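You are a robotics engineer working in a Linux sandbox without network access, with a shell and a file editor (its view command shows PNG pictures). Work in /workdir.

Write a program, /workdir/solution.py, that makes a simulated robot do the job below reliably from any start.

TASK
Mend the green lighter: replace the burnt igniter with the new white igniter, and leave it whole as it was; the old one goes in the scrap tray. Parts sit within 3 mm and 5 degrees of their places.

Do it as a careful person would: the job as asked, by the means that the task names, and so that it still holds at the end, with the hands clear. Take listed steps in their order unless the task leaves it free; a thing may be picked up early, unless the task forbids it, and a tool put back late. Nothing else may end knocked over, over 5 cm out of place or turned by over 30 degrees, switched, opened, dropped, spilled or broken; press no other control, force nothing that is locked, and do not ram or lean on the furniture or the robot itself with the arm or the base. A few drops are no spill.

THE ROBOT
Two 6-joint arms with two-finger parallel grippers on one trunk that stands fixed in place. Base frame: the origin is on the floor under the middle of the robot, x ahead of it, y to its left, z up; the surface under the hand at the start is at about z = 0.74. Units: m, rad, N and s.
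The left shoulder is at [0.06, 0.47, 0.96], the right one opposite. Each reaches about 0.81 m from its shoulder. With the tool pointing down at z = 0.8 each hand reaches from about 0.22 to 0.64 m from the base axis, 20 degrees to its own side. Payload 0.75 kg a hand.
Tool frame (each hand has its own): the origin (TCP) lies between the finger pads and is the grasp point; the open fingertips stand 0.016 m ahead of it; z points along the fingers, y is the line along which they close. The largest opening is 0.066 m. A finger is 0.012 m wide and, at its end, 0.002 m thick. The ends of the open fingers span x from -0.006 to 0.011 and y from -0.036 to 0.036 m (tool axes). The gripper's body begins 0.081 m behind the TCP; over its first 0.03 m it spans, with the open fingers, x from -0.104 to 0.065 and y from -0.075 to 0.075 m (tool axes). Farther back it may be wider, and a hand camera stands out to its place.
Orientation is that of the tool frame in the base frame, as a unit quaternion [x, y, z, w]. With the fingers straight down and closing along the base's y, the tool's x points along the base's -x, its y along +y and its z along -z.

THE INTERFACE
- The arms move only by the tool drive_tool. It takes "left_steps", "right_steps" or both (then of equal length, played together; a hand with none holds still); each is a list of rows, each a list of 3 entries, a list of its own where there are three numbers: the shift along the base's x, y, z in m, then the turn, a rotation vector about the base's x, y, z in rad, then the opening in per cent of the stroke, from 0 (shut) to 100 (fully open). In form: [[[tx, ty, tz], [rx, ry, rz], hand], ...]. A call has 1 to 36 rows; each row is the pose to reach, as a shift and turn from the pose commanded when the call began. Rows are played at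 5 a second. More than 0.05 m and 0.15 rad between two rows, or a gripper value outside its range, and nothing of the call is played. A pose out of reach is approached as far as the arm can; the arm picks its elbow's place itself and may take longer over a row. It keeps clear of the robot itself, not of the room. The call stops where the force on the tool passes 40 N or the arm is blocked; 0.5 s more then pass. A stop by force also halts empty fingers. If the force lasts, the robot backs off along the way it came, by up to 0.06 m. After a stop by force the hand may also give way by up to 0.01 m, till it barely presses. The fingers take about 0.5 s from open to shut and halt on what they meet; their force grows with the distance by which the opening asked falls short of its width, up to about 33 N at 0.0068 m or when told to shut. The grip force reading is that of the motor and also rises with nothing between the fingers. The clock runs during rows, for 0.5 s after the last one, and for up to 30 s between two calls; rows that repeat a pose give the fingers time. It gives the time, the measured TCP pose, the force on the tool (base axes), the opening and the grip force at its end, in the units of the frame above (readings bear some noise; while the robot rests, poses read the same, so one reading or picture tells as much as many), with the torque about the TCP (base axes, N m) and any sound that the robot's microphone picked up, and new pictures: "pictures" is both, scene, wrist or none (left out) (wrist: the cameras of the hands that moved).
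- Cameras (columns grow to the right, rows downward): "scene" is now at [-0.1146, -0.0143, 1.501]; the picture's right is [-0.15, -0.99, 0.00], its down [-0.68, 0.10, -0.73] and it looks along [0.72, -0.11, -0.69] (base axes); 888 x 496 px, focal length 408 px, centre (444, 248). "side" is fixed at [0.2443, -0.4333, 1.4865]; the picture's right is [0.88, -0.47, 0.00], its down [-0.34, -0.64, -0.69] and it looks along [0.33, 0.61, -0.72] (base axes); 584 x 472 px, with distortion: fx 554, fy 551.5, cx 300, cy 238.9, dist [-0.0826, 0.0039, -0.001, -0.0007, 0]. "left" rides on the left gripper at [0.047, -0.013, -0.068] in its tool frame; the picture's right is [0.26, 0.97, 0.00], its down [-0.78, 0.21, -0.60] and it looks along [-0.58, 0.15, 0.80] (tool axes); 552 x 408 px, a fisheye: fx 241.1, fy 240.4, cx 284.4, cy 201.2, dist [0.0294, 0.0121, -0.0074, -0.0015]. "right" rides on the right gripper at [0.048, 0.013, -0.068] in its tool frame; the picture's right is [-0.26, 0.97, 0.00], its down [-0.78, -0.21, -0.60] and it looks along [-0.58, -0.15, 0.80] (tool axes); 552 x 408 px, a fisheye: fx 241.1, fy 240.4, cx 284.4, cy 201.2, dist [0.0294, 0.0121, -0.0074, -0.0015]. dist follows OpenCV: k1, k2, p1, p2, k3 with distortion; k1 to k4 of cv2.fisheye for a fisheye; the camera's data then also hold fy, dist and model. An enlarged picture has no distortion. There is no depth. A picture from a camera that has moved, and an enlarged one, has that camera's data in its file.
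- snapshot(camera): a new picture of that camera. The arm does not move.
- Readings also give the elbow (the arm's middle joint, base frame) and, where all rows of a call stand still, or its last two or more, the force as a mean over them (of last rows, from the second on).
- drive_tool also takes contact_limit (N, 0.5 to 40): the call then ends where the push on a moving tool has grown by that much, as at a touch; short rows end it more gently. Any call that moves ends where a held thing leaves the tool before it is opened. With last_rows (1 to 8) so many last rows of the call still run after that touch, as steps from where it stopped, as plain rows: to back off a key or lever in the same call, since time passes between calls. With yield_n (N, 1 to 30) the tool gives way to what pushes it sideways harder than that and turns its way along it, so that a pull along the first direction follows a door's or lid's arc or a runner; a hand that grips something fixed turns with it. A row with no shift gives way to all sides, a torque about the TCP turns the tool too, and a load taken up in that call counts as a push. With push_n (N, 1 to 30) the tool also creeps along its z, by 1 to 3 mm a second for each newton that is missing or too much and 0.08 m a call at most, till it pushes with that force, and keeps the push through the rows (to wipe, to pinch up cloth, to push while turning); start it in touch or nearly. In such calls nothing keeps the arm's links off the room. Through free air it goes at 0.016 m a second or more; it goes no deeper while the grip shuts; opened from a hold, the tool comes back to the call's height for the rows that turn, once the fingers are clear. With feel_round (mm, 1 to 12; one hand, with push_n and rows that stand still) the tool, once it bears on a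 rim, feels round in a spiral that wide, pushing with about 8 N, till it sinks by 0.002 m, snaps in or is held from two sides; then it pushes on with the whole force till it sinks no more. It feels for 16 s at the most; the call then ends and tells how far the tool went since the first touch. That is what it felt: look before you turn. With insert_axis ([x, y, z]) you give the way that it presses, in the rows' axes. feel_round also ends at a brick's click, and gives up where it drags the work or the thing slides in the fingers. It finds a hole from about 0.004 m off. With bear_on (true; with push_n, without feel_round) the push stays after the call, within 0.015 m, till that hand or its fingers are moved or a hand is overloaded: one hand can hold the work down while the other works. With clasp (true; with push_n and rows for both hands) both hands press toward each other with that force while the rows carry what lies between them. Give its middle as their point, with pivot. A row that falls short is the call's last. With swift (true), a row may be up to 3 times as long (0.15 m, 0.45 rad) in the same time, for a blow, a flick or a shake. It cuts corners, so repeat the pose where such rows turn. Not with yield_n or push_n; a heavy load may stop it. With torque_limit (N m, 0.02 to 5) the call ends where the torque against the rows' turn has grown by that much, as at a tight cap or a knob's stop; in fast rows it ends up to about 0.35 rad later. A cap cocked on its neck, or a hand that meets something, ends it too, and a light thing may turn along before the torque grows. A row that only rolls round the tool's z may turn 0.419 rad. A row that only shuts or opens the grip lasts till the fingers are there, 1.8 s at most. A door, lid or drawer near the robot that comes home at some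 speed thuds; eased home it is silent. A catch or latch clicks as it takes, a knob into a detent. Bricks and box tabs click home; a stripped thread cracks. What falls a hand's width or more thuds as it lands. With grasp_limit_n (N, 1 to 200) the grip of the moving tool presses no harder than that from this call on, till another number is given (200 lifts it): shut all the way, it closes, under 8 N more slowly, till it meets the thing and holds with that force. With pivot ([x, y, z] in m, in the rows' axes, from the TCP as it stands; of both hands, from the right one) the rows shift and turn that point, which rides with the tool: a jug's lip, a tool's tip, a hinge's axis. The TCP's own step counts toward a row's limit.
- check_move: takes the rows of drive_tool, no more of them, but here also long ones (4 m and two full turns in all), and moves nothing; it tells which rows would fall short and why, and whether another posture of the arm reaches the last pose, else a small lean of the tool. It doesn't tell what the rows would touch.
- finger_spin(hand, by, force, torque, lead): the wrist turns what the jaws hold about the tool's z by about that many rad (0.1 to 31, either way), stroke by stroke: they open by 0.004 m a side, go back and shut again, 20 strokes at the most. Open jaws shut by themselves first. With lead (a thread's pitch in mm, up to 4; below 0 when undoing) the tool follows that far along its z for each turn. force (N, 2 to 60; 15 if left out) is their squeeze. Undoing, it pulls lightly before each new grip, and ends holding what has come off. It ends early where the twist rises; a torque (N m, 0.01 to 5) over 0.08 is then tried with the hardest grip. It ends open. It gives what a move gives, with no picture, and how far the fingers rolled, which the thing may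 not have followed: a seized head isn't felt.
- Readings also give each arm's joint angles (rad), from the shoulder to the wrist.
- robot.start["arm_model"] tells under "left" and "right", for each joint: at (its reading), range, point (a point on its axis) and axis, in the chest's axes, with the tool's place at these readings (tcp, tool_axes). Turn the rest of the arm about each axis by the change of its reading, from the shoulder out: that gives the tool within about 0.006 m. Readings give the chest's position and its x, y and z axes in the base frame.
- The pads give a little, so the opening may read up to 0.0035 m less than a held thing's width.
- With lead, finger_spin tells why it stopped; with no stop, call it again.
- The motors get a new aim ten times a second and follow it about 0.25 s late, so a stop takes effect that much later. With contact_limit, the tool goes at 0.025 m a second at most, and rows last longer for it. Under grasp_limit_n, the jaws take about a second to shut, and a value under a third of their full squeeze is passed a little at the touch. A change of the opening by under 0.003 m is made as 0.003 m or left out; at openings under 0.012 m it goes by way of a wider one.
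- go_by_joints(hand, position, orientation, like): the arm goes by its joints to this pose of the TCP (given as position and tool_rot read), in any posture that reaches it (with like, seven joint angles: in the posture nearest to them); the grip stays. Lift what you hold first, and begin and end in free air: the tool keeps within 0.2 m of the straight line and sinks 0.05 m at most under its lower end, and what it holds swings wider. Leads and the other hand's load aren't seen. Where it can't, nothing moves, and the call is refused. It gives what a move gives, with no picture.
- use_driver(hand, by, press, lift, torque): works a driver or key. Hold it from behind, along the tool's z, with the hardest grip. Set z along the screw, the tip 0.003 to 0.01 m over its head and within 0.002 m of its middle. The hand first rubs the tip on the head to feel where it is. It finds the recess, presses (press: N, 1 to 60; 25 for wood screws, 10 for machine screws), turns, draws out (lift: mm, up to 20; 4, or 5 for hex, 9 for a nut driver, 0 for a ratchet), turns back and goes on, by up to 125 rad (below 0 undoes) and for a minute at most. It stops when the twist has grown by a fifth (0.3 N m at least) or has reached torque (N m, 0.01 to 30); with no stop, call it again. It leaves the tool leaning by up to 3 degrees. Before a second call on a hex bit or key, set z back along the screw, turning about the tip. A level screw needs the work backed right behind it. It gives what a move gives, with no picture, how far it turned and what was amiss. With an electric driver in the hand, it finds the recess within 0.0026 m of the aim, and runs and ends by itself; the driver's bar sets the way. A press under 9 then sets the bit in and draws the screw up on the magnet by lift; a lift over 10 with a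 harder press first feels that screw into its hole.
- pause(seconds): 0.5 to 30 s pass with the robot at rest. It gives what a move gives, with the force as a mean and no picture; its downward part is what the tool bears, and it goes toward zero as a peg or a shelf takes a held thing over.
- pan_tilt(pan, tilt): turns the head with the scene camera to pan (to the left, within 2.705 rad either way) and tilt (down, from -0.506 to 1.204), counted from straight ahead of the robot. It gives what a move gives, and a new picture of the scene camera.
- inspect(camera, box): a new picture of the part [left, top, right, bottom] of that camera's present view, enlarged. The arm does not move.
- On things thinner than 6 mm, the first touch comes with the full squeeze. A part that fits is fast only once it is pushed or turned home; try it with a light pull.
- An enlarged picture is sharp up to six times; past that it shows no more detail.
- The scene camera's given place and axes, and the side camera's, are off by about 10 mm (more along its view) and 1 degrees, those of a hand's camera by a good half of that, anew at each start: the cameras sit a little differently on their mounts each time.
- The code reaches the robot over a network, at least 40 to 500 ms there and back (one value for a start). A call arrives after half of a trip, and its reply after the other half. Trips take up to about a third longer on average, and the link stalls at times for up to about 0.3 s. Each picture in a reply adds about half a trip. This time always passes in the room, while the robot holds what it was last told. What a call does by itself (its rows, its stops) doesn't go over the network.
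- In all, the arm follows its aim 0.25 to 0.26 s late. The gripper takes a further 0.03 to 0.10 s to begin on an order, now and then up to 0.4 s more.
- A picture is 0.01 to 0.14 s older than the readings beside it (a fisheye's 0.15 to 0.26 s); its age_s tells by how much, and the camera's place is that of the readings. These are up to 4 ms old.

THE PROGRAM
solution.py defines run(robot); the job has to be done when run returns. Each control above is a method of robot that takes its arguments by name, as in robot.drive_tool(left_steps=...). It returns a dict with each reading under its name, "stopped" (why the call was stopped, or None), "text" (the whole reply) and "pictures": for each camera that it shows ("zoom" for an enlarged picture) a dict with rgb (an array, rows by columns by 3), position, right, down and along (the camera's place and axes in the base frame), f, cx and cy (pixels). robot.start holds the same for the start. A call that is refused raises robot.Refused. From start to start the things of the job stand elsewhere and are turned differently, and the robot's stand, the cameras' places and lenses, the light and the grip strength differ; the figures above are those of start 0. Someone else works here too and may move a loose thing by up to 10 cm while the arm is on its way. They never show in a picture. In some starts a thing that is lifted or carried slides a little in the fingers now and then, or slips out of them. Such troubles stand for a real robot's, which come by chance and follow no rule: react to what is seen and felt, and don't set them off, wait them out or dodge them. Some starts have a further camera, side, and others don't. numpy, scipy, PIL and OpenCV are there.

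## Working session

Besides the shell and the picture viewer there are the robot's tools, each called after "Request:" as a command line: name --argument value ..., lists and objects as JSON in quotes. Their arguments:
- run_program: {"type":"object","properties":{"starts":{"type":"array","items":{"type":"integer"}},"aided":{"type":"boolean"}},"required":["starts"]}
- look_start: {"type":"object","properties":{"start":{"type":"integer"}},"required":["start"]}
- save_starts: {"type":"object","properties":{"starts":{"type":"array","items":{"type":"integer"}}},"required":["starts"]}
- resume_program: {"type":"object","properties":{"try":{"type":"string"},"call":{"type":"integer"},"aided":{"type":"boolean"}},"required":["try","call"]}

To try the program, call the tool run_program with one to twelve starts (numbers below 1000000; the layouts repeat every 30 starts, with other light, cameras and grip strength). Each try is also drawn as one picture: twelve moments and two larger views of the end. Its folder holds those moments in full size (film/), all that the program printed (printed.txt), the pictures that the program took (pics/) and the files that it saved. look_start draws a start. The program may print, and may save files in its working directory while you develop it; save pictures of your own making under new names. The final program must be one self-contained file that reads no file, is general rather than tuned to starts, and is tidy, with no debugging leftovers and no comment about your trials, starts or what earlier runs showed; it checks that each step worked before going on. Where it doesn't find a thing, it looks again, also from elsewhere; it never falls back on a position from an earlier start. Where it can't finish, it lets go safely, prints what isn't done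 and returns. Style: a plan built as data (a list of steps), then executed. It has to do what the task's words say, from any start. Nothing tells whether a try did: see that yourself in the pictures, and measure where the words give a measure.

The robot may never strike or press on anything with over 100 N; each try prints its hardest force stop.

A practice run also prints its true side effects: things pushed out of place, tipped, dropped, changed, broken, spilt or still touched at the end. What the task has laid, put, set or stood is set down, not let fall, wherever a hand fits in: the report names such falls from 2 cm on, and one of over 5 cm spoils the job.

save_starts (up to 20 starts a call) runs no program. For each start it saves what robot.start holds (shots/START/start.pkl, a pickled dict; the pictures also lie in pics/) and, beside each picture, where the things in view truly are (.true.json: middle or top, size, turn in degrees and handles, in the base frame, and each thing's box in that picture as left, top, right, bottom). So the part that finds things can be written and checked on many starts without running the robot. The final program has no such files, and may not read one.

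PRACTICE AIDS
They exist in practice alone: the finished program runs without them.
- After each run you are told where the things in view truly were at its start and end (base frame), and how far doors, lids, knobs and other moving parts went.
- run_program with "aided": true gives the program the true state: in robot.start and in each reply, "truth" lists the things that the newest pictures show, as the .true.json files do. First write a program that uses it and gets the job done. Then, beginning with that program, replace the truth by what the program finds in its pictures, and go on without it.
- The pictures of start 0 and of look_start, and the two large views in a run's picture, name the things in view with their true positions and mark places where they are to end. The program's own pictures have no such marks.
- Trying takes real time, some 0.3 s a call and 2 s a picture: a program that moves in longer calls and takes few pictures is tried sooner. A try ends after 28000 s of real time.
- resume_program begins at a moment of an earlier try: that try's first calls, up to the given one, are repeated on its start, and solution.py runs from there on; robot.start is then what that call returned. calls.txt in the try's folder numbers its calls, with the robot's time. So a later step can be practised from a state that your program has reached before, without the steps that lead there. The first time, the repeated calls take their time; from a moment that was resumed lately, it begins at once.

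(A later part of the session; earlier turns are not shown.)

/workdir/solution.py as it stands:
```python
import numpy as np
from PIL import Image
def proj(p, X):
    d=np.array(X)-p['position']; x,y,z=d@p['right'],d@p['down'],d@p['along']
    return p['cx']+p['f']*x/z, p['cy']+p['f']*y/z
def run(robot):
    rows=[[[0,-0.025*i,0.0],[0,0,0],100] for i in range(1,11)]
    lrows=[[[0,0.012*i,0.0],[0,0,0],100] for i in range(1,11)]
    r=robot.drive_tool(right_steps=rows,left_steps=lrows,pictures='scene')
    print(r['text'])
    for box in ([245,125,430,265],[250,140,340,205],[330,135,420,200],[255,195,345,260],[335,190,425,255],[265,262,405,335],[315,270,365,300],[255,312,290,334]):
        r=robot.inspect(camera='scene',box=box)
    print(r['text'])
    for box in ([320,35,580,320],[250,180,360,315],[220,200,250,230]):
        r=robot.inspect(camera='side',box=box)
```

Request:
run_program --starts '[0]' --aided true

```text
start 0: the program ran to its end; ended at 5 s after 12 calls; force stops 0; side effects: none; picture: runs/002_start0/film.png
truly, at the start (base frame, m): white igniter middle [0.485, 0.285, 0.757], turned -90.0 degrees; red trigger middle [0.574, 0.172, 0.764], turned -90.0 degrees; green case cover middle [0.572, 0.202, 0.771], turned -90.0 degrees; nose collar middle [0.565, 0.116, 0.764], turned 88.0 degrees; scrap tray top [0.485, -0.135, 0.755], turned -90.0 degrees; scrap tray middle [0.485, -0.135, 0.762], turned -90.0 degrees; green lighter middle [0.572, 0.146, 0.76], turned -90.0 degrees; gas lighter board middle [0.555, 0.12, 0.745], turned -90.0 degrees
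truly, at the end (base frame, m): white igniter middle [0.485, 0.285, 0.757], turned -90.0 degrees; red trigger middle [0.574, 0.172, 0.764], turned -90.0 degrees; green case cover middle [0.572, 0.202, 0.771], turned -90.0 degrees; nose collar middle [0.565, 0.116, 0.764], turned 88.0 degrees; scrap tray top [0.485, -0.135, 0.755], turned -90.0 degrees; scrap tray middle [0.485, -0.135, 0.762], turned -90.0 degrees; green lighter middle [0.572, 0.146, 0.76], turned -90.0 degrees
time_s: 2.6
left_position: [0.3635, 0.3812, 1.0856]
left_tool_rot: [0.0, 1.0, 0.003, -0.01]
left_contact_force: [9.2, -2.9, 5.3]
left_moment: [0.06, 0.19, 0.04]
left_grip_width: 0.0659
left_finger_force: 0.1
left_joint angles: [0.284, -0.126, 0.0, 1.628, 0.002, 1.662, 0.284]
left_elbow: [0.081, 0.4639, 1.265]
right_position: [0.2878, -0.2921, 1.0627]
right_tool_rot: [-0.001, 1.0, -0.005, -0.009]
right_contact_force: [6.8, 6.3, 4.8]
right_moment: [-0.13, 0.06, -0.03]
right_grip_width: 0.0659
right_finger_force: 0.1
right_joint angles: [0.661, -0.218, 0.0, 1.801, 0.002, 1.58, 0.658]
right_elbow: [0.0541, -0.4741, 1.2658]
left joints allow a turn about the tool's z of: [3.316, -2.793]
right joints allow a turn about the tool's z of: [2.269, -3.665]
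chest position: [0.0002, -0.0001, 0.9601]
chest axes: [[1.0, 0.0, 0.0], [0.0, 1.0, 0.0], [0.0, 0.0, 1.0]]
head pan, tilt: [-0.154, 0.757]
16.00 times; it has an f, cx and cy of its own
```

```bash
cd /workdir; ls runs/002_start0 runs/002_start0/pics; cat runs/002_start0/calls.txt; python3 -c "
from PIL import Image; import glob
for f in sorted(glob.glob('runs/002_start0/pics/*.png')): print(f, Image.open(f).size)"
```

```text
runs/002_start0:
calls.txt
film
film.png
pics
printed.txt
solution.py

runs/002_start0/pics:
000_left.json
000_left.png
000_right.json
000_right.png
000_scene.json
000_scene.png
000_side.json
000_side.png
001_scene.json
001_scene.png
002_zoom.json
002_zoom.png
003_zoom.json
003_zoom.png
004_zoom.json
004_zoom.png
005_zoom.json
005_zoom.png
006_zoom.json
006_zoom.png
007_zoom.json
007_zoom.png
008_zoom.json
008_zoom.png
009_zoom.json
009_zoom.png
010_zoom.json
010_zoom.png
011_zoom.json
011_zoom.png
012_zoom.json
012_zoom.png
1 2.6 s drive_tool
2 2.8 s inspect
3 3.0 s inspect
4 3.1 s inspect
5 3.3 s inspect
6 3.5 s inspect
7 3.7 s inspect
8 3.9 s inspect
9 4.0 s inspect
10 4.2 s inspect
11 4.4 s inspect
12 4.5 s inspect
runs/002_start0/pics/000_left.png (552, 408)
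runs/002_start0/pics/000_right.png (552, 408)
runs/002_start0/pics/000_scene.png (888, 496)
runs/002_start0/pics/000_side.png (584, 472)
runs/002_start0/pics/001_scene.png (888, 496)
runs/002_start0/pics/002_zoom.png (888, 496)
runs/002_start0/pics/003_zoom.png (888, 496)
runs/002_start0/pics/004_zoom.png (888, 496)
runs/002_start0/pics/005_zoom.png (888, 496)
runs/002_start0/pics/006_zoom.png (888, 496)
runs/002_start0/pics/007_zoom.png (888, 496)
runs/002_start0/pics/008_zoom.png (888, 496)
runs/002_start0/pics/009_zoom.png (888, 496)
runs/002_start0/pics/010_zoom.png (584, 475)
runs/002_start0/pics/011_zoom.png (584, 475)
runs/002_start0/pics/012_zoom.png (584, 475)
```

```bash
cd /workdir; cat > dev/mont.py <<'EOF'
import sys
from PIL import Image, ImageDraw
out=sys.argv[1]; cols=int(sys.argv[2]); sc=float(sys.argv[3]); fs=sys.argv[4:]
ims=[Image.open(f).convert('RGB') for f in fs]
w=int(max(i.size[0] for i in ims)*sc); h=int(max(i.size[1] for i in ims)*sc)
W=Image.new('RGB',(w*cols,h*((len(ims)+cols-1)//cols)))
for k,(i,f) in enumerate(zip(ims,fs)):
    i=i.resize((int(i.size[0]*sc),int(i.size[1]*sc)),Image.LANCZOS)
    ImageDraw.Draw(i).text((3,3),'/'.join(f.split('/')[-3:]),fill=(255,255,0))
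    W.paste(i,((k%cols)*w,(k//cols)*h))
W.save(out)
EOF
P=runs/002_start0/pics; python3 dev/mont.py /tmp/m.png 2 1 $P/00[3-6]_zoom.png;  python3 dev/mont.py /tmp/m2.png 2 1 $P/00[7-9]_zoom.png $P/011_zoom.png
```

```text
(no output)
```

View /tmp/m.png

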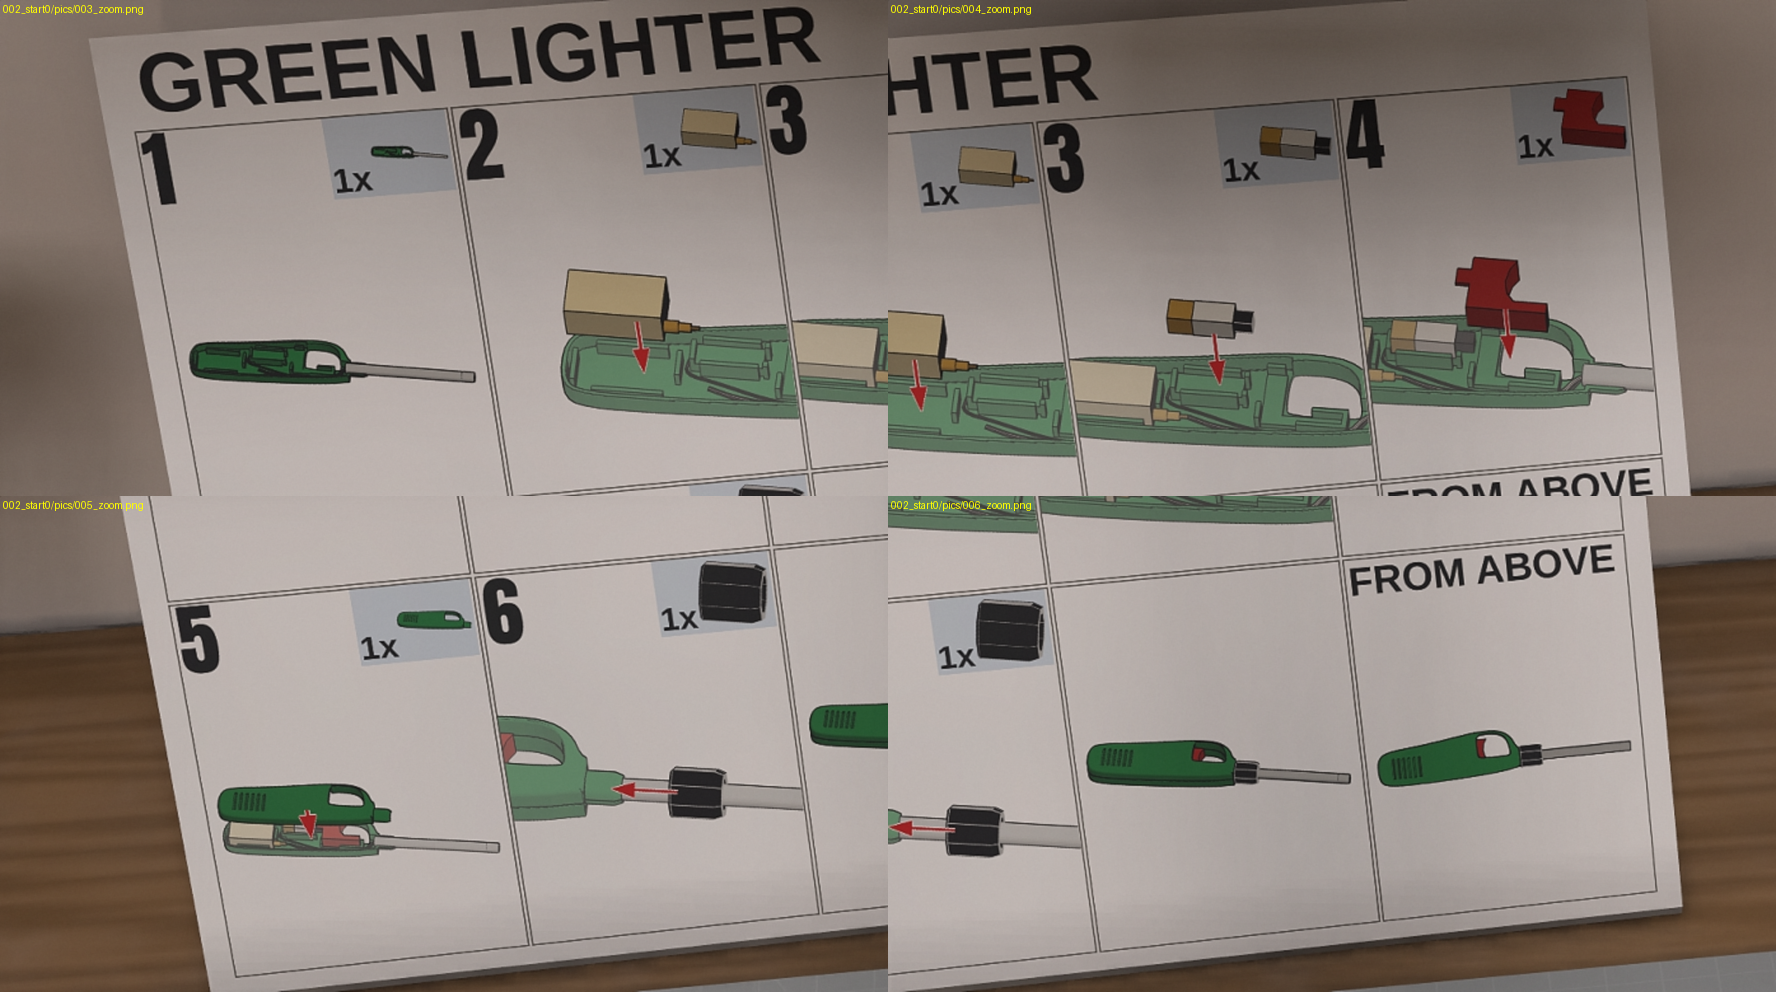

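View /tmp/m2.png

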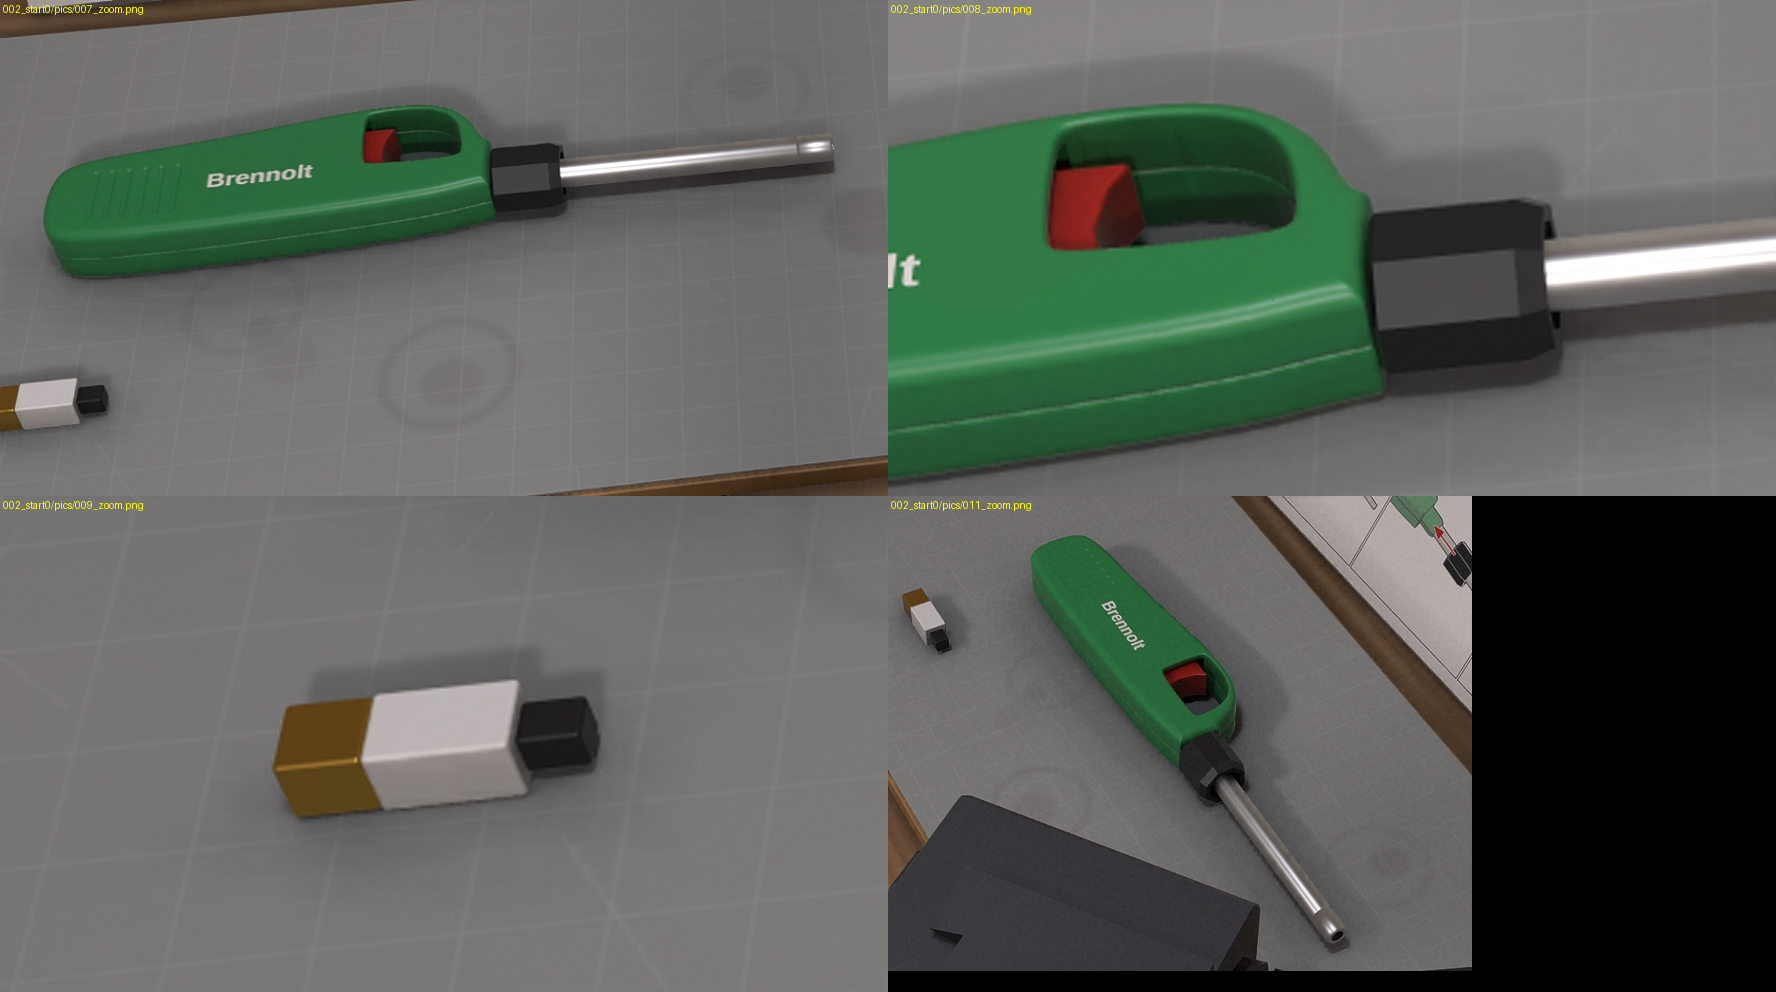

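```bash
cd /workdir; cat > dev/lib0.py <<'EOF'
import numpy as np, cv2, pickle, time
from scipy.spatial.transform import Rotation as Rot
np.set_printoptions(precision=4, suppress=True, linewidth=160)
def rv(v): return Rot.from_rotvec(v).as_matrix()
def logr(R): return Rot.from_matrix(R).as_rotvec()
def tool_R(cam_dir_deg, lean_deg=0.0, lean_to_deg=0.0):
    """fingers down; tool x (camera side) points to azimuth cam_dir; then the fingers lean toward azimuth lean_to"""
    a=np.radians(cam_dir_deg); x=np.array([np.cos(a),np.sin(a),0]); z=np.array([0,0,-1.]); y=np.cross(z,x)
    R=np.stack([x,y,z],1)
    b=np.radians(lean_to_deg); d=np.array([np.cos(b),np.sin(b),0])
    return rv(np.cross(z,d)*np.radians(lean_deg))@R
class Bot:
    def __init__(s, robot):
        s.r=robot; s.last=robot.start; s.log=[]
        s.cp={h:np.array(robot.start[h+'_position']) for h in ('left','right')}
        s.cR={h:Rot.from_quat(robot.start[h+'_tool_rot']).as_matrix() for h in ('left','right')}
        s.op={h:min(100.,robot.start[h+'_grip_width']/0.066*100) for h in ('left','right')}
        for h in s.op:
            if robot.start[h+'_finger_force']>3: s.op[h]=0.
    def p(s,h): return np.array(s.last[h+'_position'])
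    def R(s,h): return Rot.from_quat(s.last[h+'_tool_rot']).as_matrix()
    def F(s,h): return np.array(s.last[h+'_contact_force'])
    def move(s,h,p=None,R=None,op=None,step=0.03,hold=1,n=None,**kw):
        p=s.cp[h] if p is None else np.array(p,float); R=s.cR[h] if R is None else R
        op=s.op[h] if op is None else op
        d=p-s.cp[h]; w=logr(R@s.cR[h].T)
        if n is None: n=int(max(1,np.ceil(np.linalg.norm(d)/step),np.ceil(np.linalg.norm(w)/0.13)))
        rows=[[list(map(float,d*i/n)),list(map(float,w*i/n)),float(op)] for i in range(1,n+1)]
        rows+= [rows[-1]]*hold
        r=s.r.drive_tool(**{h+'_steps':rows},**kw)
        s.last=r; s.cp[h]=p; s.cR[h]=R; s.op[h]=op
        if r['stopped']: print('STOP',r['stopped'])
        s.keep(h,r)
        return r
    def keep(s,h,r):
        s.log.append(dict(h=h,cp=s.cp[h].copy(),cR=s.cR[h].copy(),r={k:v for k,v in r.items() if k!='pictures'}))
    def show(s,h,tag=''):
        print(tag,h,'p',s.p(h),'err mm',np.round((s.p(h)-s.cp[h])*1e3,1),'deg',np.round(np.degrees(logr(s.R(h)@s.cR[h].T)),1),'F',s.F(h),'w',s.last[h+'_grip_width'],s.last[h+'_finger_force'],'q',s.last[h+'_joint angles'])
    def settle(s,h,p,R,n=3,tol=0.001):
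        for i in range(n):
            e=np.array(p)-s.p(h); w=logr(R@s.R(h).T)
            if np.linalg.norm(e)<tol and np.linalg.norm(w)<0.01: break
            s.move(h,s.cp[h]+e,rv(w)@s.cR[h])
    def truth(s,r=None):
        r=r or s.last
        t=r.get('truth')
        if t is None: return
        if isinstance(t,dict): t=t.get('things',t)
        for x in t:
            if 'centre' in x and 'board' not in x['name'] and 'tray' not in x['name']: print('   T',x['name'],x['centre'],x['size'],x['yaw'],x['tilt'],x['foot_top_z'])
    def save(s): pickle.dump(s.log,open('log.pkl','wb'))
EOF
cat > dev/e1.py <<'EOF'
def run(robot):
    b=Bot(robot); h='left'
    print(robot.start['truth'][:2] if isinstance(robot.start['truth'],list) else robot.start['truth'].keys())
    b.move('right',[0.33,-0.25,1.0])
    R=tool_R(-90,20,-90)
    b.move(h,[0.50,0.27,0.95],R); b.show(h)
    for p in ([0.57,0.22,0.87],[0.57,0.22,0.82]):
        r=b.move(h,p,R,pictures='both'); b.show(h)
    print(r['text'])
    robot.inspect(camera='left',box=[150,80,420,300])
    for ax in range(3):
        for d in [1]*8+[-1]*14+[1]*6:
            e=np.zeros(3); e[ax]=d*0.001
            b.move(h,b.cp[h]+e); b.show(h,f'ax{ax} {d}')
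    b.move(h,op=0,hold=3,pictures='wrist'); b.show(h)
    b.move(h,op=25,hold=3,pictures='wrist'); b.show(h)
    for name,hh,p,R in [('collar L',h,[0.565,0.116,0.775],tool_R(-90,a,-90)) for a in (0,10,20,30)]+[('barrel R','right',[0.562,0.02,0.775],tool_R(90,a,90)) for a in (20,30,40,50)]+[('tray L',h,[0.485,-0.12,0.78],tool_R(-55,a,-55)) for a in (30,40,50,60)]:
        c=robot.check_move(**{hh+'_steps':[[list(np.array(p)-b.cp[hh]),list(logr(R@b.cR[hh].T)),50]]})
        print(name,c['text'])
    b.save()
EOF
cat dev/lib0.py dev/e1.py > solution.py
```

```text
(no output)
```

Request:
run_program --starts '[0]' --aided true

```text
start 0: the program ran to its end; ended at 99 s after 103 calls; force stops 0; side effects: none; picture: runs/003_start0/film.png
truly, at the start (base frame, m): white igniter middle [0.485, 0.285, 0.757], turned -90.0 degrees; red trigger middle [0.574, 0.172, 0.764], turned -90.0 degrees; green case cover middle [0.572, 0.202, 0.771], turned -90.0 degrees; nose collar middle [0.565, 0.116, 0.764], turned 88.0 degrees; scrap tray top [0.485, -0.135, 0.755], turned -90.0 degrees; scrap tray middle [0.485, -0.135, 0.762], turned -90.0 degrees; green lighter middle [0.572, 0.146, 0.76], turned -90.0 degrees; gas lighter board middle [0.555, 0.12, 0.745], turned -90.0 degrees
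truly, at the end (base frame, m): white igniter middle [0.485, 0.285, 0.757], turned -90.0 degrees; red trigger middle [0.574, 0.172, 0.764], turned -90.0 degrees; green case cover middle [0.572, 0.202, 0.771], turned -90.0 degrees; nose collar middle [0.565, 0.116, 0.764], turned 88.0 degrees; scrap tray top [0.485, -0.135, 0.755], turned -90.0 degrees; green lighter middle [0.572, 0.146, 0.76], turned -90.0 degrees; gas lighter board middle [0.555, 0.12, 0.745], turned -90.0 degrees; gas lighter leaflet middle [0.807, 0.122, 0.873], turned -88.0 degrees; scrap tray middle [0.485, -0.135, 0.762], turned -90.0 degrees
 deg [1.4 0.6 0.1] F [ 1.1 -0.4  0.5] w 0.0659 0.0 q [0.349, 0.84, 0.0, 1.126, 0.347, 1.096, 1.775]
ax2 1 left p [0.565  0.2218 0.8113] err mm [-5.   1.8 -8.7] deg [1.5 0.7 0. ] F [-3.4  1.8 -0.3] w 0.0659 0.0 q [0.349, 0.84, 0.0, 1.126, 0.347, 1.1, 1.775]
 left p [0.5649 0.2219 0.8113] err mm [-5.1  1.9 -8.7] deg [1.5 0.7 0. ] F [-0.8 -0.7 -0.3] w 0.0 23.8 q [0.349, 0.84, 0.0, 1.126, 0.347, 1.1, 1.775]
 left p [0.5649 0.2219 0.8114] err mm [-5.1  1.9 -8.6] deg [1.5 0.7 0. ] F [ 0.1  0.2 -0.3] w 0.016 0.1 q [0.349, 0.84, 0.0, 1.126, 0.347, 1.1, 1.775]
collar L left hand would fall short: row 1 (row 1: joint 2 at its end (1 is at the shoulder); short by 0.016 m and 0.052 rad; no clear posture reaches the last pose from here; it does with the tool turned by [0.0, -0.524, 0.0] rad about the base axes)
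collar L every row is in reach
collar L every row is in reach
collar L every row is in reach
barrel R right hand would fall short: row 1 (row 1: joint 2 at its end (1 is at the shoulder); short by 0.074 m and 0.279 rad; no clear posture reaches the last pose from here; it does with the tool turned by [0.367, -0.349, -0.122] rad about the base axes)
barrel R right hand would fall short: row 1 (row 1: joint 2 at its end (1 is at the shoulder); short by 0.05 m and 0.192 rad; no clear posture reaches the last pose from here; it does with the tool turned by [0.367, -0.332, -0.175] rad about the base axes)
barrel R right hand would fall short: row 1 (row 1: joint 2 at its end (1 is at the shoulder); short by 0.032 m and 0.122 rad; no clear posture reaches the last pose from here; it does with the tool turned by [0.367, -0.297, -0.227] rad about the base axes)
barrel R right hand would fall short: row 1 (row 1: joint 2 at its end (1 is at the shoulder); short by 0.019 m and 0.07 rad; no clear posture reaches the last pose from here; it does with the tool turned by [0.367, -0.244, -0.279] rad about the base axes)
tray L left hand would fall short: row 1 (row 1: joint 2 at its end (1 is at the shoulder); short by 0.056 m and 0.105 rad; no clear posture reaches the last pose from here; it does with the tool turned by [-0.419, -0.297, 0.0] rad about the base axes)
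tray L left hand would fall short: row 1 (row 1: joint 2, 6 at its end (1 is at the shoulder); short by 0.012 m and 0.035 rad; no clear posture reaches the last pose from here; it does with the tool turned by [-0.419, -0.297, 0.0] rad about the base axes)
tray L every row is in reach
tray L every row is in reach
```

```bash
cd /workdir; D=runs/003_start0; ls $D $D/pics | grep -v json | tr '\n' ' '; head -32 $D/printed.txt | cut -c1-400; grep '^ax' $D/printed.txt | sed -E 's/left p \[[^]]*\]//; s/ w 0.0659.*//' | cut -c1-90; python3 dev/mont.py /tmp/m.png 3 1.2 $(ls $D/pics/*left.png $D/pics/*zoom.png | grep -v 000_)
```

```text
runs/003_start0: calls.txt film film.png log.pkl pics printed.txt solution.py  runs/003_start0/pics: 000_left.png 000_right.png 000_scene.png 000_side.png 004_left.png 004_scene.png 005_left.png 005_scene.png 006_zoom.png 107_left.png 109_left.png [{'name': 'white igniter', 'centre': [0.485, 0.285, 0.757], 'size': [0.041, 0.012, 0.012], 'yaw': -90.0, 'tilt': 0, 'foot_top_z': [0.751, 0.763]}, {'name': 'red trigger', 'centre': [0.574, 0.172, 0.764], 'size': [0.047, 0.031, 0.015], 'yaw': -90.0, 'tilt': 0, 'foot_top_z': [0.757, 0.772]}]
 left p [0.4965 0.2702 0.9514] err mm [-3.5  0.2  1.4] deg [ 1.2  0.3 -0.5] F [-5.4  1.  -0.1] w 0.0659 0.0 q [0.3, 0.386, 0.0, 1.44, 0.333, 1.241, 1.768]
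 left p [0.5671 0.2219 0.8686] err mm [-2.9  1.9 -1.4] deg [1.1 0.3 0. ] F [-15.2   6.3  -1.2] w 0.0659 0.1 q [0.346, 0.764, 0.0, 1.07, 0.333, 1.216, 1.815]
 left p [0.5687 0.2218 0.8233] err mm [-1.3  1.8  3.3] deg [ 1.2 -0.1  0.1] F [ 1.7 -0.1  3.5] w 0.0659 0.0 q [0.347, 0.824, 0.0, 1.115, 0.346, 1.11, 1.778]
time_s: 8.8
left_position: [0.5687, 0.2218, 0.8233]
left_tool_rot: [0.698, -0.697, 0.116, 0.115]
left_contact_force: [1.7, -0.1, 3.5]
left_moment: [0.12, 0.13, -0.06]
left_grip_width: 0.0659
left_finger_force: 0.0
left_joint angles: [0.347, 0.824, 0.0, 1.115, 0.346, 1.11, 1.778]
left_elbow: [0.3051, 0.3811, 1.12]
right_position: [0.3294, -0.2507, 0.998]
right_tool_rot: [0.0, 1.0, -0.008, -0.011]
right_contact_force: [6.4, 4.3, 0.7]
right_moment: [-0.16, 0.1, -0.01]
right_grip_width: 0.0659
right_finger_force: 0.0
right_joint angles: [0.682, 0.0, 0.0, 1.78, 0.003, 1.389, 0.679]
right_elbow: [0.106, -0.4329, 1.2602]
left joints allow a turn about the tool's z of: [4.712, -1.222]
chest position: [0.0002, -0.0001, 0.9601]
chest axes: [[1.0, 0.0, 0.0], [0.0, 1.0, 0.0], [0.0, 0.0, 1.0]]
head pan, tilt: [-0.154, 0.757]
ax0 1 left p [0.5681 0.222  0.8213] err mm [-2.9  2.   1.3] deg [1.2 0.1 0.2] F [-4.5  1.1  2.4] w 0.0659 0.1 q [0.347, 0.827, 0.0, 1.115, 0.346, 1.11, 1.778]
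ax0 1 left p [0.5673 0.222  0.8192] err mm [-4.7  2.  -0.8] deg [1.3 0.3 0.1] F [-14.9   4.8   1.4] w 0.0659 0.1 q [0.347, 0.831, 0.0, 1.115, 0.346, 1.112, 1.778]
ax0 1 left p [0.5683 0.2214 0.819 ] err mm [-4.7  1.4 -1. ] deg [1.3 0.3 0. ] F [-13.7   5.7   2. ] w 0.0659 0.1 q [0.347, 0.836, 0.0, 1.105, 0.346, 1.117, 1.778]
ax0 1 left p [0.5697 0.221  0.8187] err mm [-4.3  1.  -1.3] deg [1.2 0.4 0. ] F [-15.2   5.2   1.6] w 0.0659 0.0 q [0.347, 0.841, 0.0, 1.096, 0.346, 1.119, 1.778]
ax0 1 left p [0.5699 0.2209 0.8188] err mm [-5.1  0.9 -1.2] deg [1.2 0.4 0. ] F [-12.9   4.2  -0.2] w 0.0659 0.0 q [0.347, 0.841, 0.0, 1.096, 0.346, 1.121, 1.778]
ax0 1 left p [0.5707 0.2206 0.818 ] err mm [-5.3  0.6 -2. ] deg [ 1.2  0.4 -0.2] F [-14.2   5.3   0.7] w 0.0659 0.0 q [0.347, 0.848, 0.0, 1.087, 0.346, 1.124, 1.778]
ax0 1 left p [0.572  0.2201 0.8179] err mm [-5.   0.1 -2.1] deg [ 1.2  0.4 -0.2] F [-14.3   5.3   1. ] w 0.0659 0.1 q [0.347, 0.852, 0.0, 1.079, 0.346, 1.126, 1.778]
ax0 1  err mm [-2.9  2.   1.3] deg [1.2 0.1 0.2] F [-4.5  1.1  2.4]
ax0 1  err mm [-4.7  2.  -0.8] deg [1.3 0.3 0.1] F [-14.9   4.8   1.4]
ax0 1  err mm [-4.7  1.4 -1. ] deg [1.3 0.3 0. ] F [-13.7   5.7   2. ]
ax0 1  err mm [-4.3  1.  -1.3] deg [1.2 0.4 0. ] F [-15.2   5.2   1.6]
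ax0 1  err mm [-5.1  0.9 -1.2] deg [1.2 0.4 0. ] F [-12.9   4.2  -0.2]
ax0 1  err mm [-5.3  0.6 -2. ] deg [ 1.2  0.4 -0.2] F [-14.2   5.3   0.7]
ax0 1  err mm [-5.   0.1 -2.1] deg [ 1.2  0.4 -0.2] F [-14.3   5.3   1. ]
ax0 1  err mm [-5.8  0.2 -2. ] deg [ 1.2  0.4 -0.2] F [-13.5   4.6   0.8]
ax0 -1  err mm [-4.8  0.8 -1.6] deg [ 1.2  0.4 -0.2] F [-13.    4.3   1. ]
ax0 -1  err mm [-3.7  0.8 -1.7] deg [ 1.2  0.4 -0.2] F [-4.9  1.   1.6]
ax0 -1  err mm [-2.4  0.8 -1.9] deg [ 1.2  0.4 -0.2] F [ 4.7 -1.3  2.4]
ax0 -1  err mm [-3.4  1.7 -5.1] deg [ 1.3  0.7 -0. ] F [ 7.6 -2.6  2.6]
ax0 -1  err mm [-3.2  1.9 -6.4] deg [1.4 0.8 0. ] F [ 9.1 -2.5  1.5]
ax0 -1  err mm [-3.5  2.5 -8.2] deg [1.5 0.9 0.1] F [ 9.3 -2.7  0.3]
ax0 -1  err mm [ -4.2   3.1 -10.9] deg [1.6 1.2 0.1] F [11.9 -3.5 -0.1]
ax0 -1  err mm [ -4.8   3.8 -14.1] deg [1.7 1.3 0.3] F [11.3 -3.8 -1.4]
ax0 -1  err mm [ -4.6   3.9 -14.9] deg [1.8 1.4 0.3] F [12.3 -4.  -0.9]
ax0 -1  err mm [ -5.3   4.5 -17.5] deg [1.9 1.7 0.4] F [13.5 -4.5 -2.1]
ax0 -1  err mm [ -5.3   3.9 -18. ] deg [1.9 1.7 0.2] F [14.7 -5.9 -2.5]
ax0 -1  err mm [ -6.5   4.8 -20.9] deg [2.  2.1 0.3] F [14.9 -5.8 -3.4]
ax0 -1  err mm [ -6.2   4.6 -21.5] deg [2.  2.1 0.3] F [15.9 -5.3 -3.5]
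ax0 -1  err mm [ -7.1   4.7 -21.3] deg [2.1 2.2 0.2] F [15.5 -5.2 -3.8]
ax0 1  err mm [ -8.2   4.6 -21.1] deg [2.1 2.2 0.2] F [ 5.5 -2.9 -4.2]
ax0 1  err mm [ -8.9   4.5 -20.6] deg [2.  2.1 0.3] F [-1.8  0.4 -3.7]
ax0 1  err mm [ -8.7   3.7 -18.3] deg [1.8 1.9 0.2] F [-5.5  2.4 -3.9]
ax0 1  err mm [ -8.7   3.5 -17.1] deg [1.8 1.8 0.2] F [-6.4  2.5 -2.2]
ax0 1  err mm [ -7.8   2.9 -14.8] deg [1.7 1.6 0.1] F [-7.4  2.3 -2.7]
ax0 1  err mm [ -8.    2.2 -13.2] deg [1.7 1.4 0.1] F [-7.1  2.5 -1.4]
ax1 1  err mm [ -7.7   1.3 -12.8] deg [1.7 1.4 0.1] F [-5.6  1.6 -1.9]
ax1 1  err mm [ -7.    1.7 -12.4] deg [1.6 1.3 0.1] F [-6.2  1.6 -2.2]
ax1 1  err mm [ -6.8   0.8 -12.2] deg [1.6 1.2 0.1] F [-0.8 -0.5 -1.8]
ax1 1  err mm [ -6.3   0.6 -12.2] deg [1.6 1.2 0.1] F [-0.8  0.2 -2.1]
ax1 1  err mm [ -5.7   0.9 -12. ] deg [1.6 1.2 0.1] F [ 6.8 -2.7 -1.1]
ax1 1  err mm [ -5.4   1.  -12. ] deg [1.6 1.2 0.1] F [ 6.3 -2.5 -0.9]
ax1 1  err mm [ -5.9   1.4 -13. ] deg [1.7 1.3 0.1] F [10.7 -3.4 -1. ]
ax1 1  err mm [ -6.7   1.9 -14.4] deg [1.7 1.4 0.1] F [12.8 -4.4 -1.3]
ax1 -1  err mm [ -6.7   2.9 -14.3] deg [1.7 1.4 0.1] F [ 2.7 -0.2 -1.1]
ax1 -1  err mm [ -6.6   3.9 -14.1] deg [1.7 1.4 0.1] F [ 0.  -0.4 -2.2]
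ax1 -1  err mm [ -6.8   4.4 -13.8] deg [1.7 1.4 0.1] F [-0.9  1.8 -1.9]
ax1 -1  err mm [ -6.4   4.6 -13.5] deg [1.7 1.4 0.1] F [-3.7  1.6 -1.9]
ax1 -1  err mm [ -5.7   4.  -11.6] deg [1.6 1.2 0.1] F [-9.1  3.1 -2.1]
ax1 -1  err mm [ -5.5   4.8 -11.2] deg [1.6 1.2 0.1] F [-7.7  3.  -1.4]
ax1 -1  err mm [ -6.    3.8 -10.9] deg [1.6 1.2 0.1] F [-5.   2.1 -1.4]
ax1 -1  err mm [ -5.7   4.  -10.2] deg [1.5 1.1 0.1] F [-9.6  3.7 -0.8]
ax1 -1  err mm [ -6.   4. -10.] deg [1.5 1.1 0.1] F [-5.7  1.5 -0.3]
ax1 -1  err mm [-6.4  4.1 -9.8] deg [1.5 1.1 0.1] F [-6.9  1.7  0.1]
ax1 -1  err mm [-6.2  3.6 -9.1] deg [1.5 0.9 0. ] F [-8.1  4.3  1.1]
ax1 -1  err mm [-4.8  3.1 -7. ] deg [1.4 0.8 0.1] F [-11.5   4.1  -0.2]
ax1 -1  err mm [-5.3  2.8 -6.6] deg [1.4 0.8 0.1] F [-8.5  3.3  0. ]
ax1 -1  err mm [-4.6  3.4 -5.8] deg [1.4 0.6 0.1] F [-9.7  3.7  0.7]
ax1 1  err mm [-4.5  2.2 -5.7] deg [1.4 0.6 0.1] F [-9.1  3.  -0.1]
ax1 1  err mm [-4.5  1.2 -5.7] deg [1.4 0.6 0.1] F [ 1.6 -0.2  0.1]
ax1 1  err mm [-4.5  0.2 -5.8] deg [1.4 0.6 0.1] F [ 3.  -1.5  0.2]
ax1 1  err mm [-4.4 -0.2 -6. ] deg [ 1.4  0.6 -0. ] F [ 5.1 -2.7  1.2]
ax1 1  err mm [-4.3 -0.6 -6. ] deg [ 1.4  0.6 -0. ] F [ 6.1 -3.4  1. ]
ax1 1  err mm [-3.7  0.  -6.7] deg [ 1.4  0.6 -0. ] F [ 6.8 -3.4  1.1]
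ax2 1  err mm [-5.3  1.  -9.2] deg [1.4 0.8 0. ] F [ 9.2 -3.3 -0.1]
ax2 1  err mm [ -5.3   1.1 -10.3] deg [1.4 0.9 0.2] F [ 4.2 -1.4 -1.8]
ax2 1  err mm [ -5.4   1.2 -11.3] deg [1.5 0.9 0.1] F [ 3.4 -2.  -1.4]
ax2 1  err mm [ -5.6   1.4 -12.3] deg [1.5 0.9 0.1] F [ 4.9 -2.2 -1.8]
ax2 1  err mm [ -6.4   1.4 -13. ] deg [ 1.5  1.2 -0.1] F [-2.7 -0.8 -1.8]
ax2 1  err mm [ -6.7   1.6 -13.8] deg [ 1.6  1.3 -0.1] F [-2.6  0.5 -1.9]
ax2 1  err mm [ -6.8   1.7 -14.6] deg [ 1.6  1.3 -0.1] F [-0.4  0.  -2.3]
ax2 1  err mm [ -7.2   1.7 -15.6] deg [ 1.7  1.5 -0.1] F [-0.1  0.5 -2.5]
ax2 -1  err mm [ -7.1   1.7 -14.3] deg [ 1.7  1.4 -0.1] F [-4.1  1.7 -2.5]
ax2 -1  err mm [ -7.    1.7 -13.1] deg [ 1.6  1.5 -0.1] F [ 4.  -0.2 -0.7]
ax2 -1  err mm [ -6.6   1.7 -12. ] deg [ 1.6  1.3 -0.1] F [ 2.8 -1.   0. ]
ax2 -1  err mm [ -6.5   1.7 -10.9] deg [ 1.6  1.3 -0.1] F [ 0.2  0.2 -0.2]
ax2 -1  err mm [-6.2  1.6 -9.8] deg [ 1.5  1.2 -0.1] F [ 0.7 -0.1  0.1]
ax2 -1  err mm [-6.   1.9 -8.6] deg [ 1.6  1.1 -0. ] F [-2.3  0.6 -0.4]
ax2 -1  err mm [-5.   1.2 -7.4] deg [1.5 0.9 0.1] F [ 4.5 -2.  -0.2]
ax2 -1  err mm [-4.6  1.2 -6.5] deg [1.5 0.8 0.1] F [ 4.8 -1.5  1.7]
ax2 -1  err mm [-4.5  1.2 -5.6] deg [1.5 0.8 0.1] F [ 1.3 -1.   0.3]
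ax2 -1  err mm [-4.2  1.5 -4.9] deg [1.4 0.7 0. ] F [1.6 0.2 0. ]
ax2 -1  err mm [-4.   1.5 -4. ] deg [1.5 0.6 0.1] F [-2.6  0.   1.2]
ax2 -1  err mm [-3.3  1.2 -3. ] deg [1.4 0.4 0.2] F [ 2.8 -1.   1. ]
ax2 -1  err mm [-3.5  1.3 -2.2] deg [1.4 0.4 0.2] F [ 2.9 -1.2  1.7]
ax2 -1  err mm [-3.4  1.3 -1.8] deg [1.4 0.3 0.1] F [ 2.8 -2.1  1.9]
ax2 1  err mm [-3.6  1.4 -3. ] deg [1.4 0.3 0.2] F [ 2.4 -0.6  1.6]
ax2 1  err mm [-3.7  1.4 -4.2] deg [1.4 0.4 0.2] F [ 2.9 -0.3  0.8]
ax2 1  err mm [-3.5  1.4 -5.5] deg [1.4 0.4 0.2] F [ 2.9 -0.6  0.8]
ax2 1  err mm [-4.2  1.4 -6.5] deg [1.4 0.6 0.1] F [-2.4  0.6 -0.6]
ax2 1  err mm [-4.3  1.5 -7.5] deg [1.4 0.6 0.1] F [ 1.1 -0.4  0.5]
ax2 1  err mm [-5.   1.8 -8.7] deg [1.5 0.7 0. ] F [-3.4  1.8 -0.3]
```

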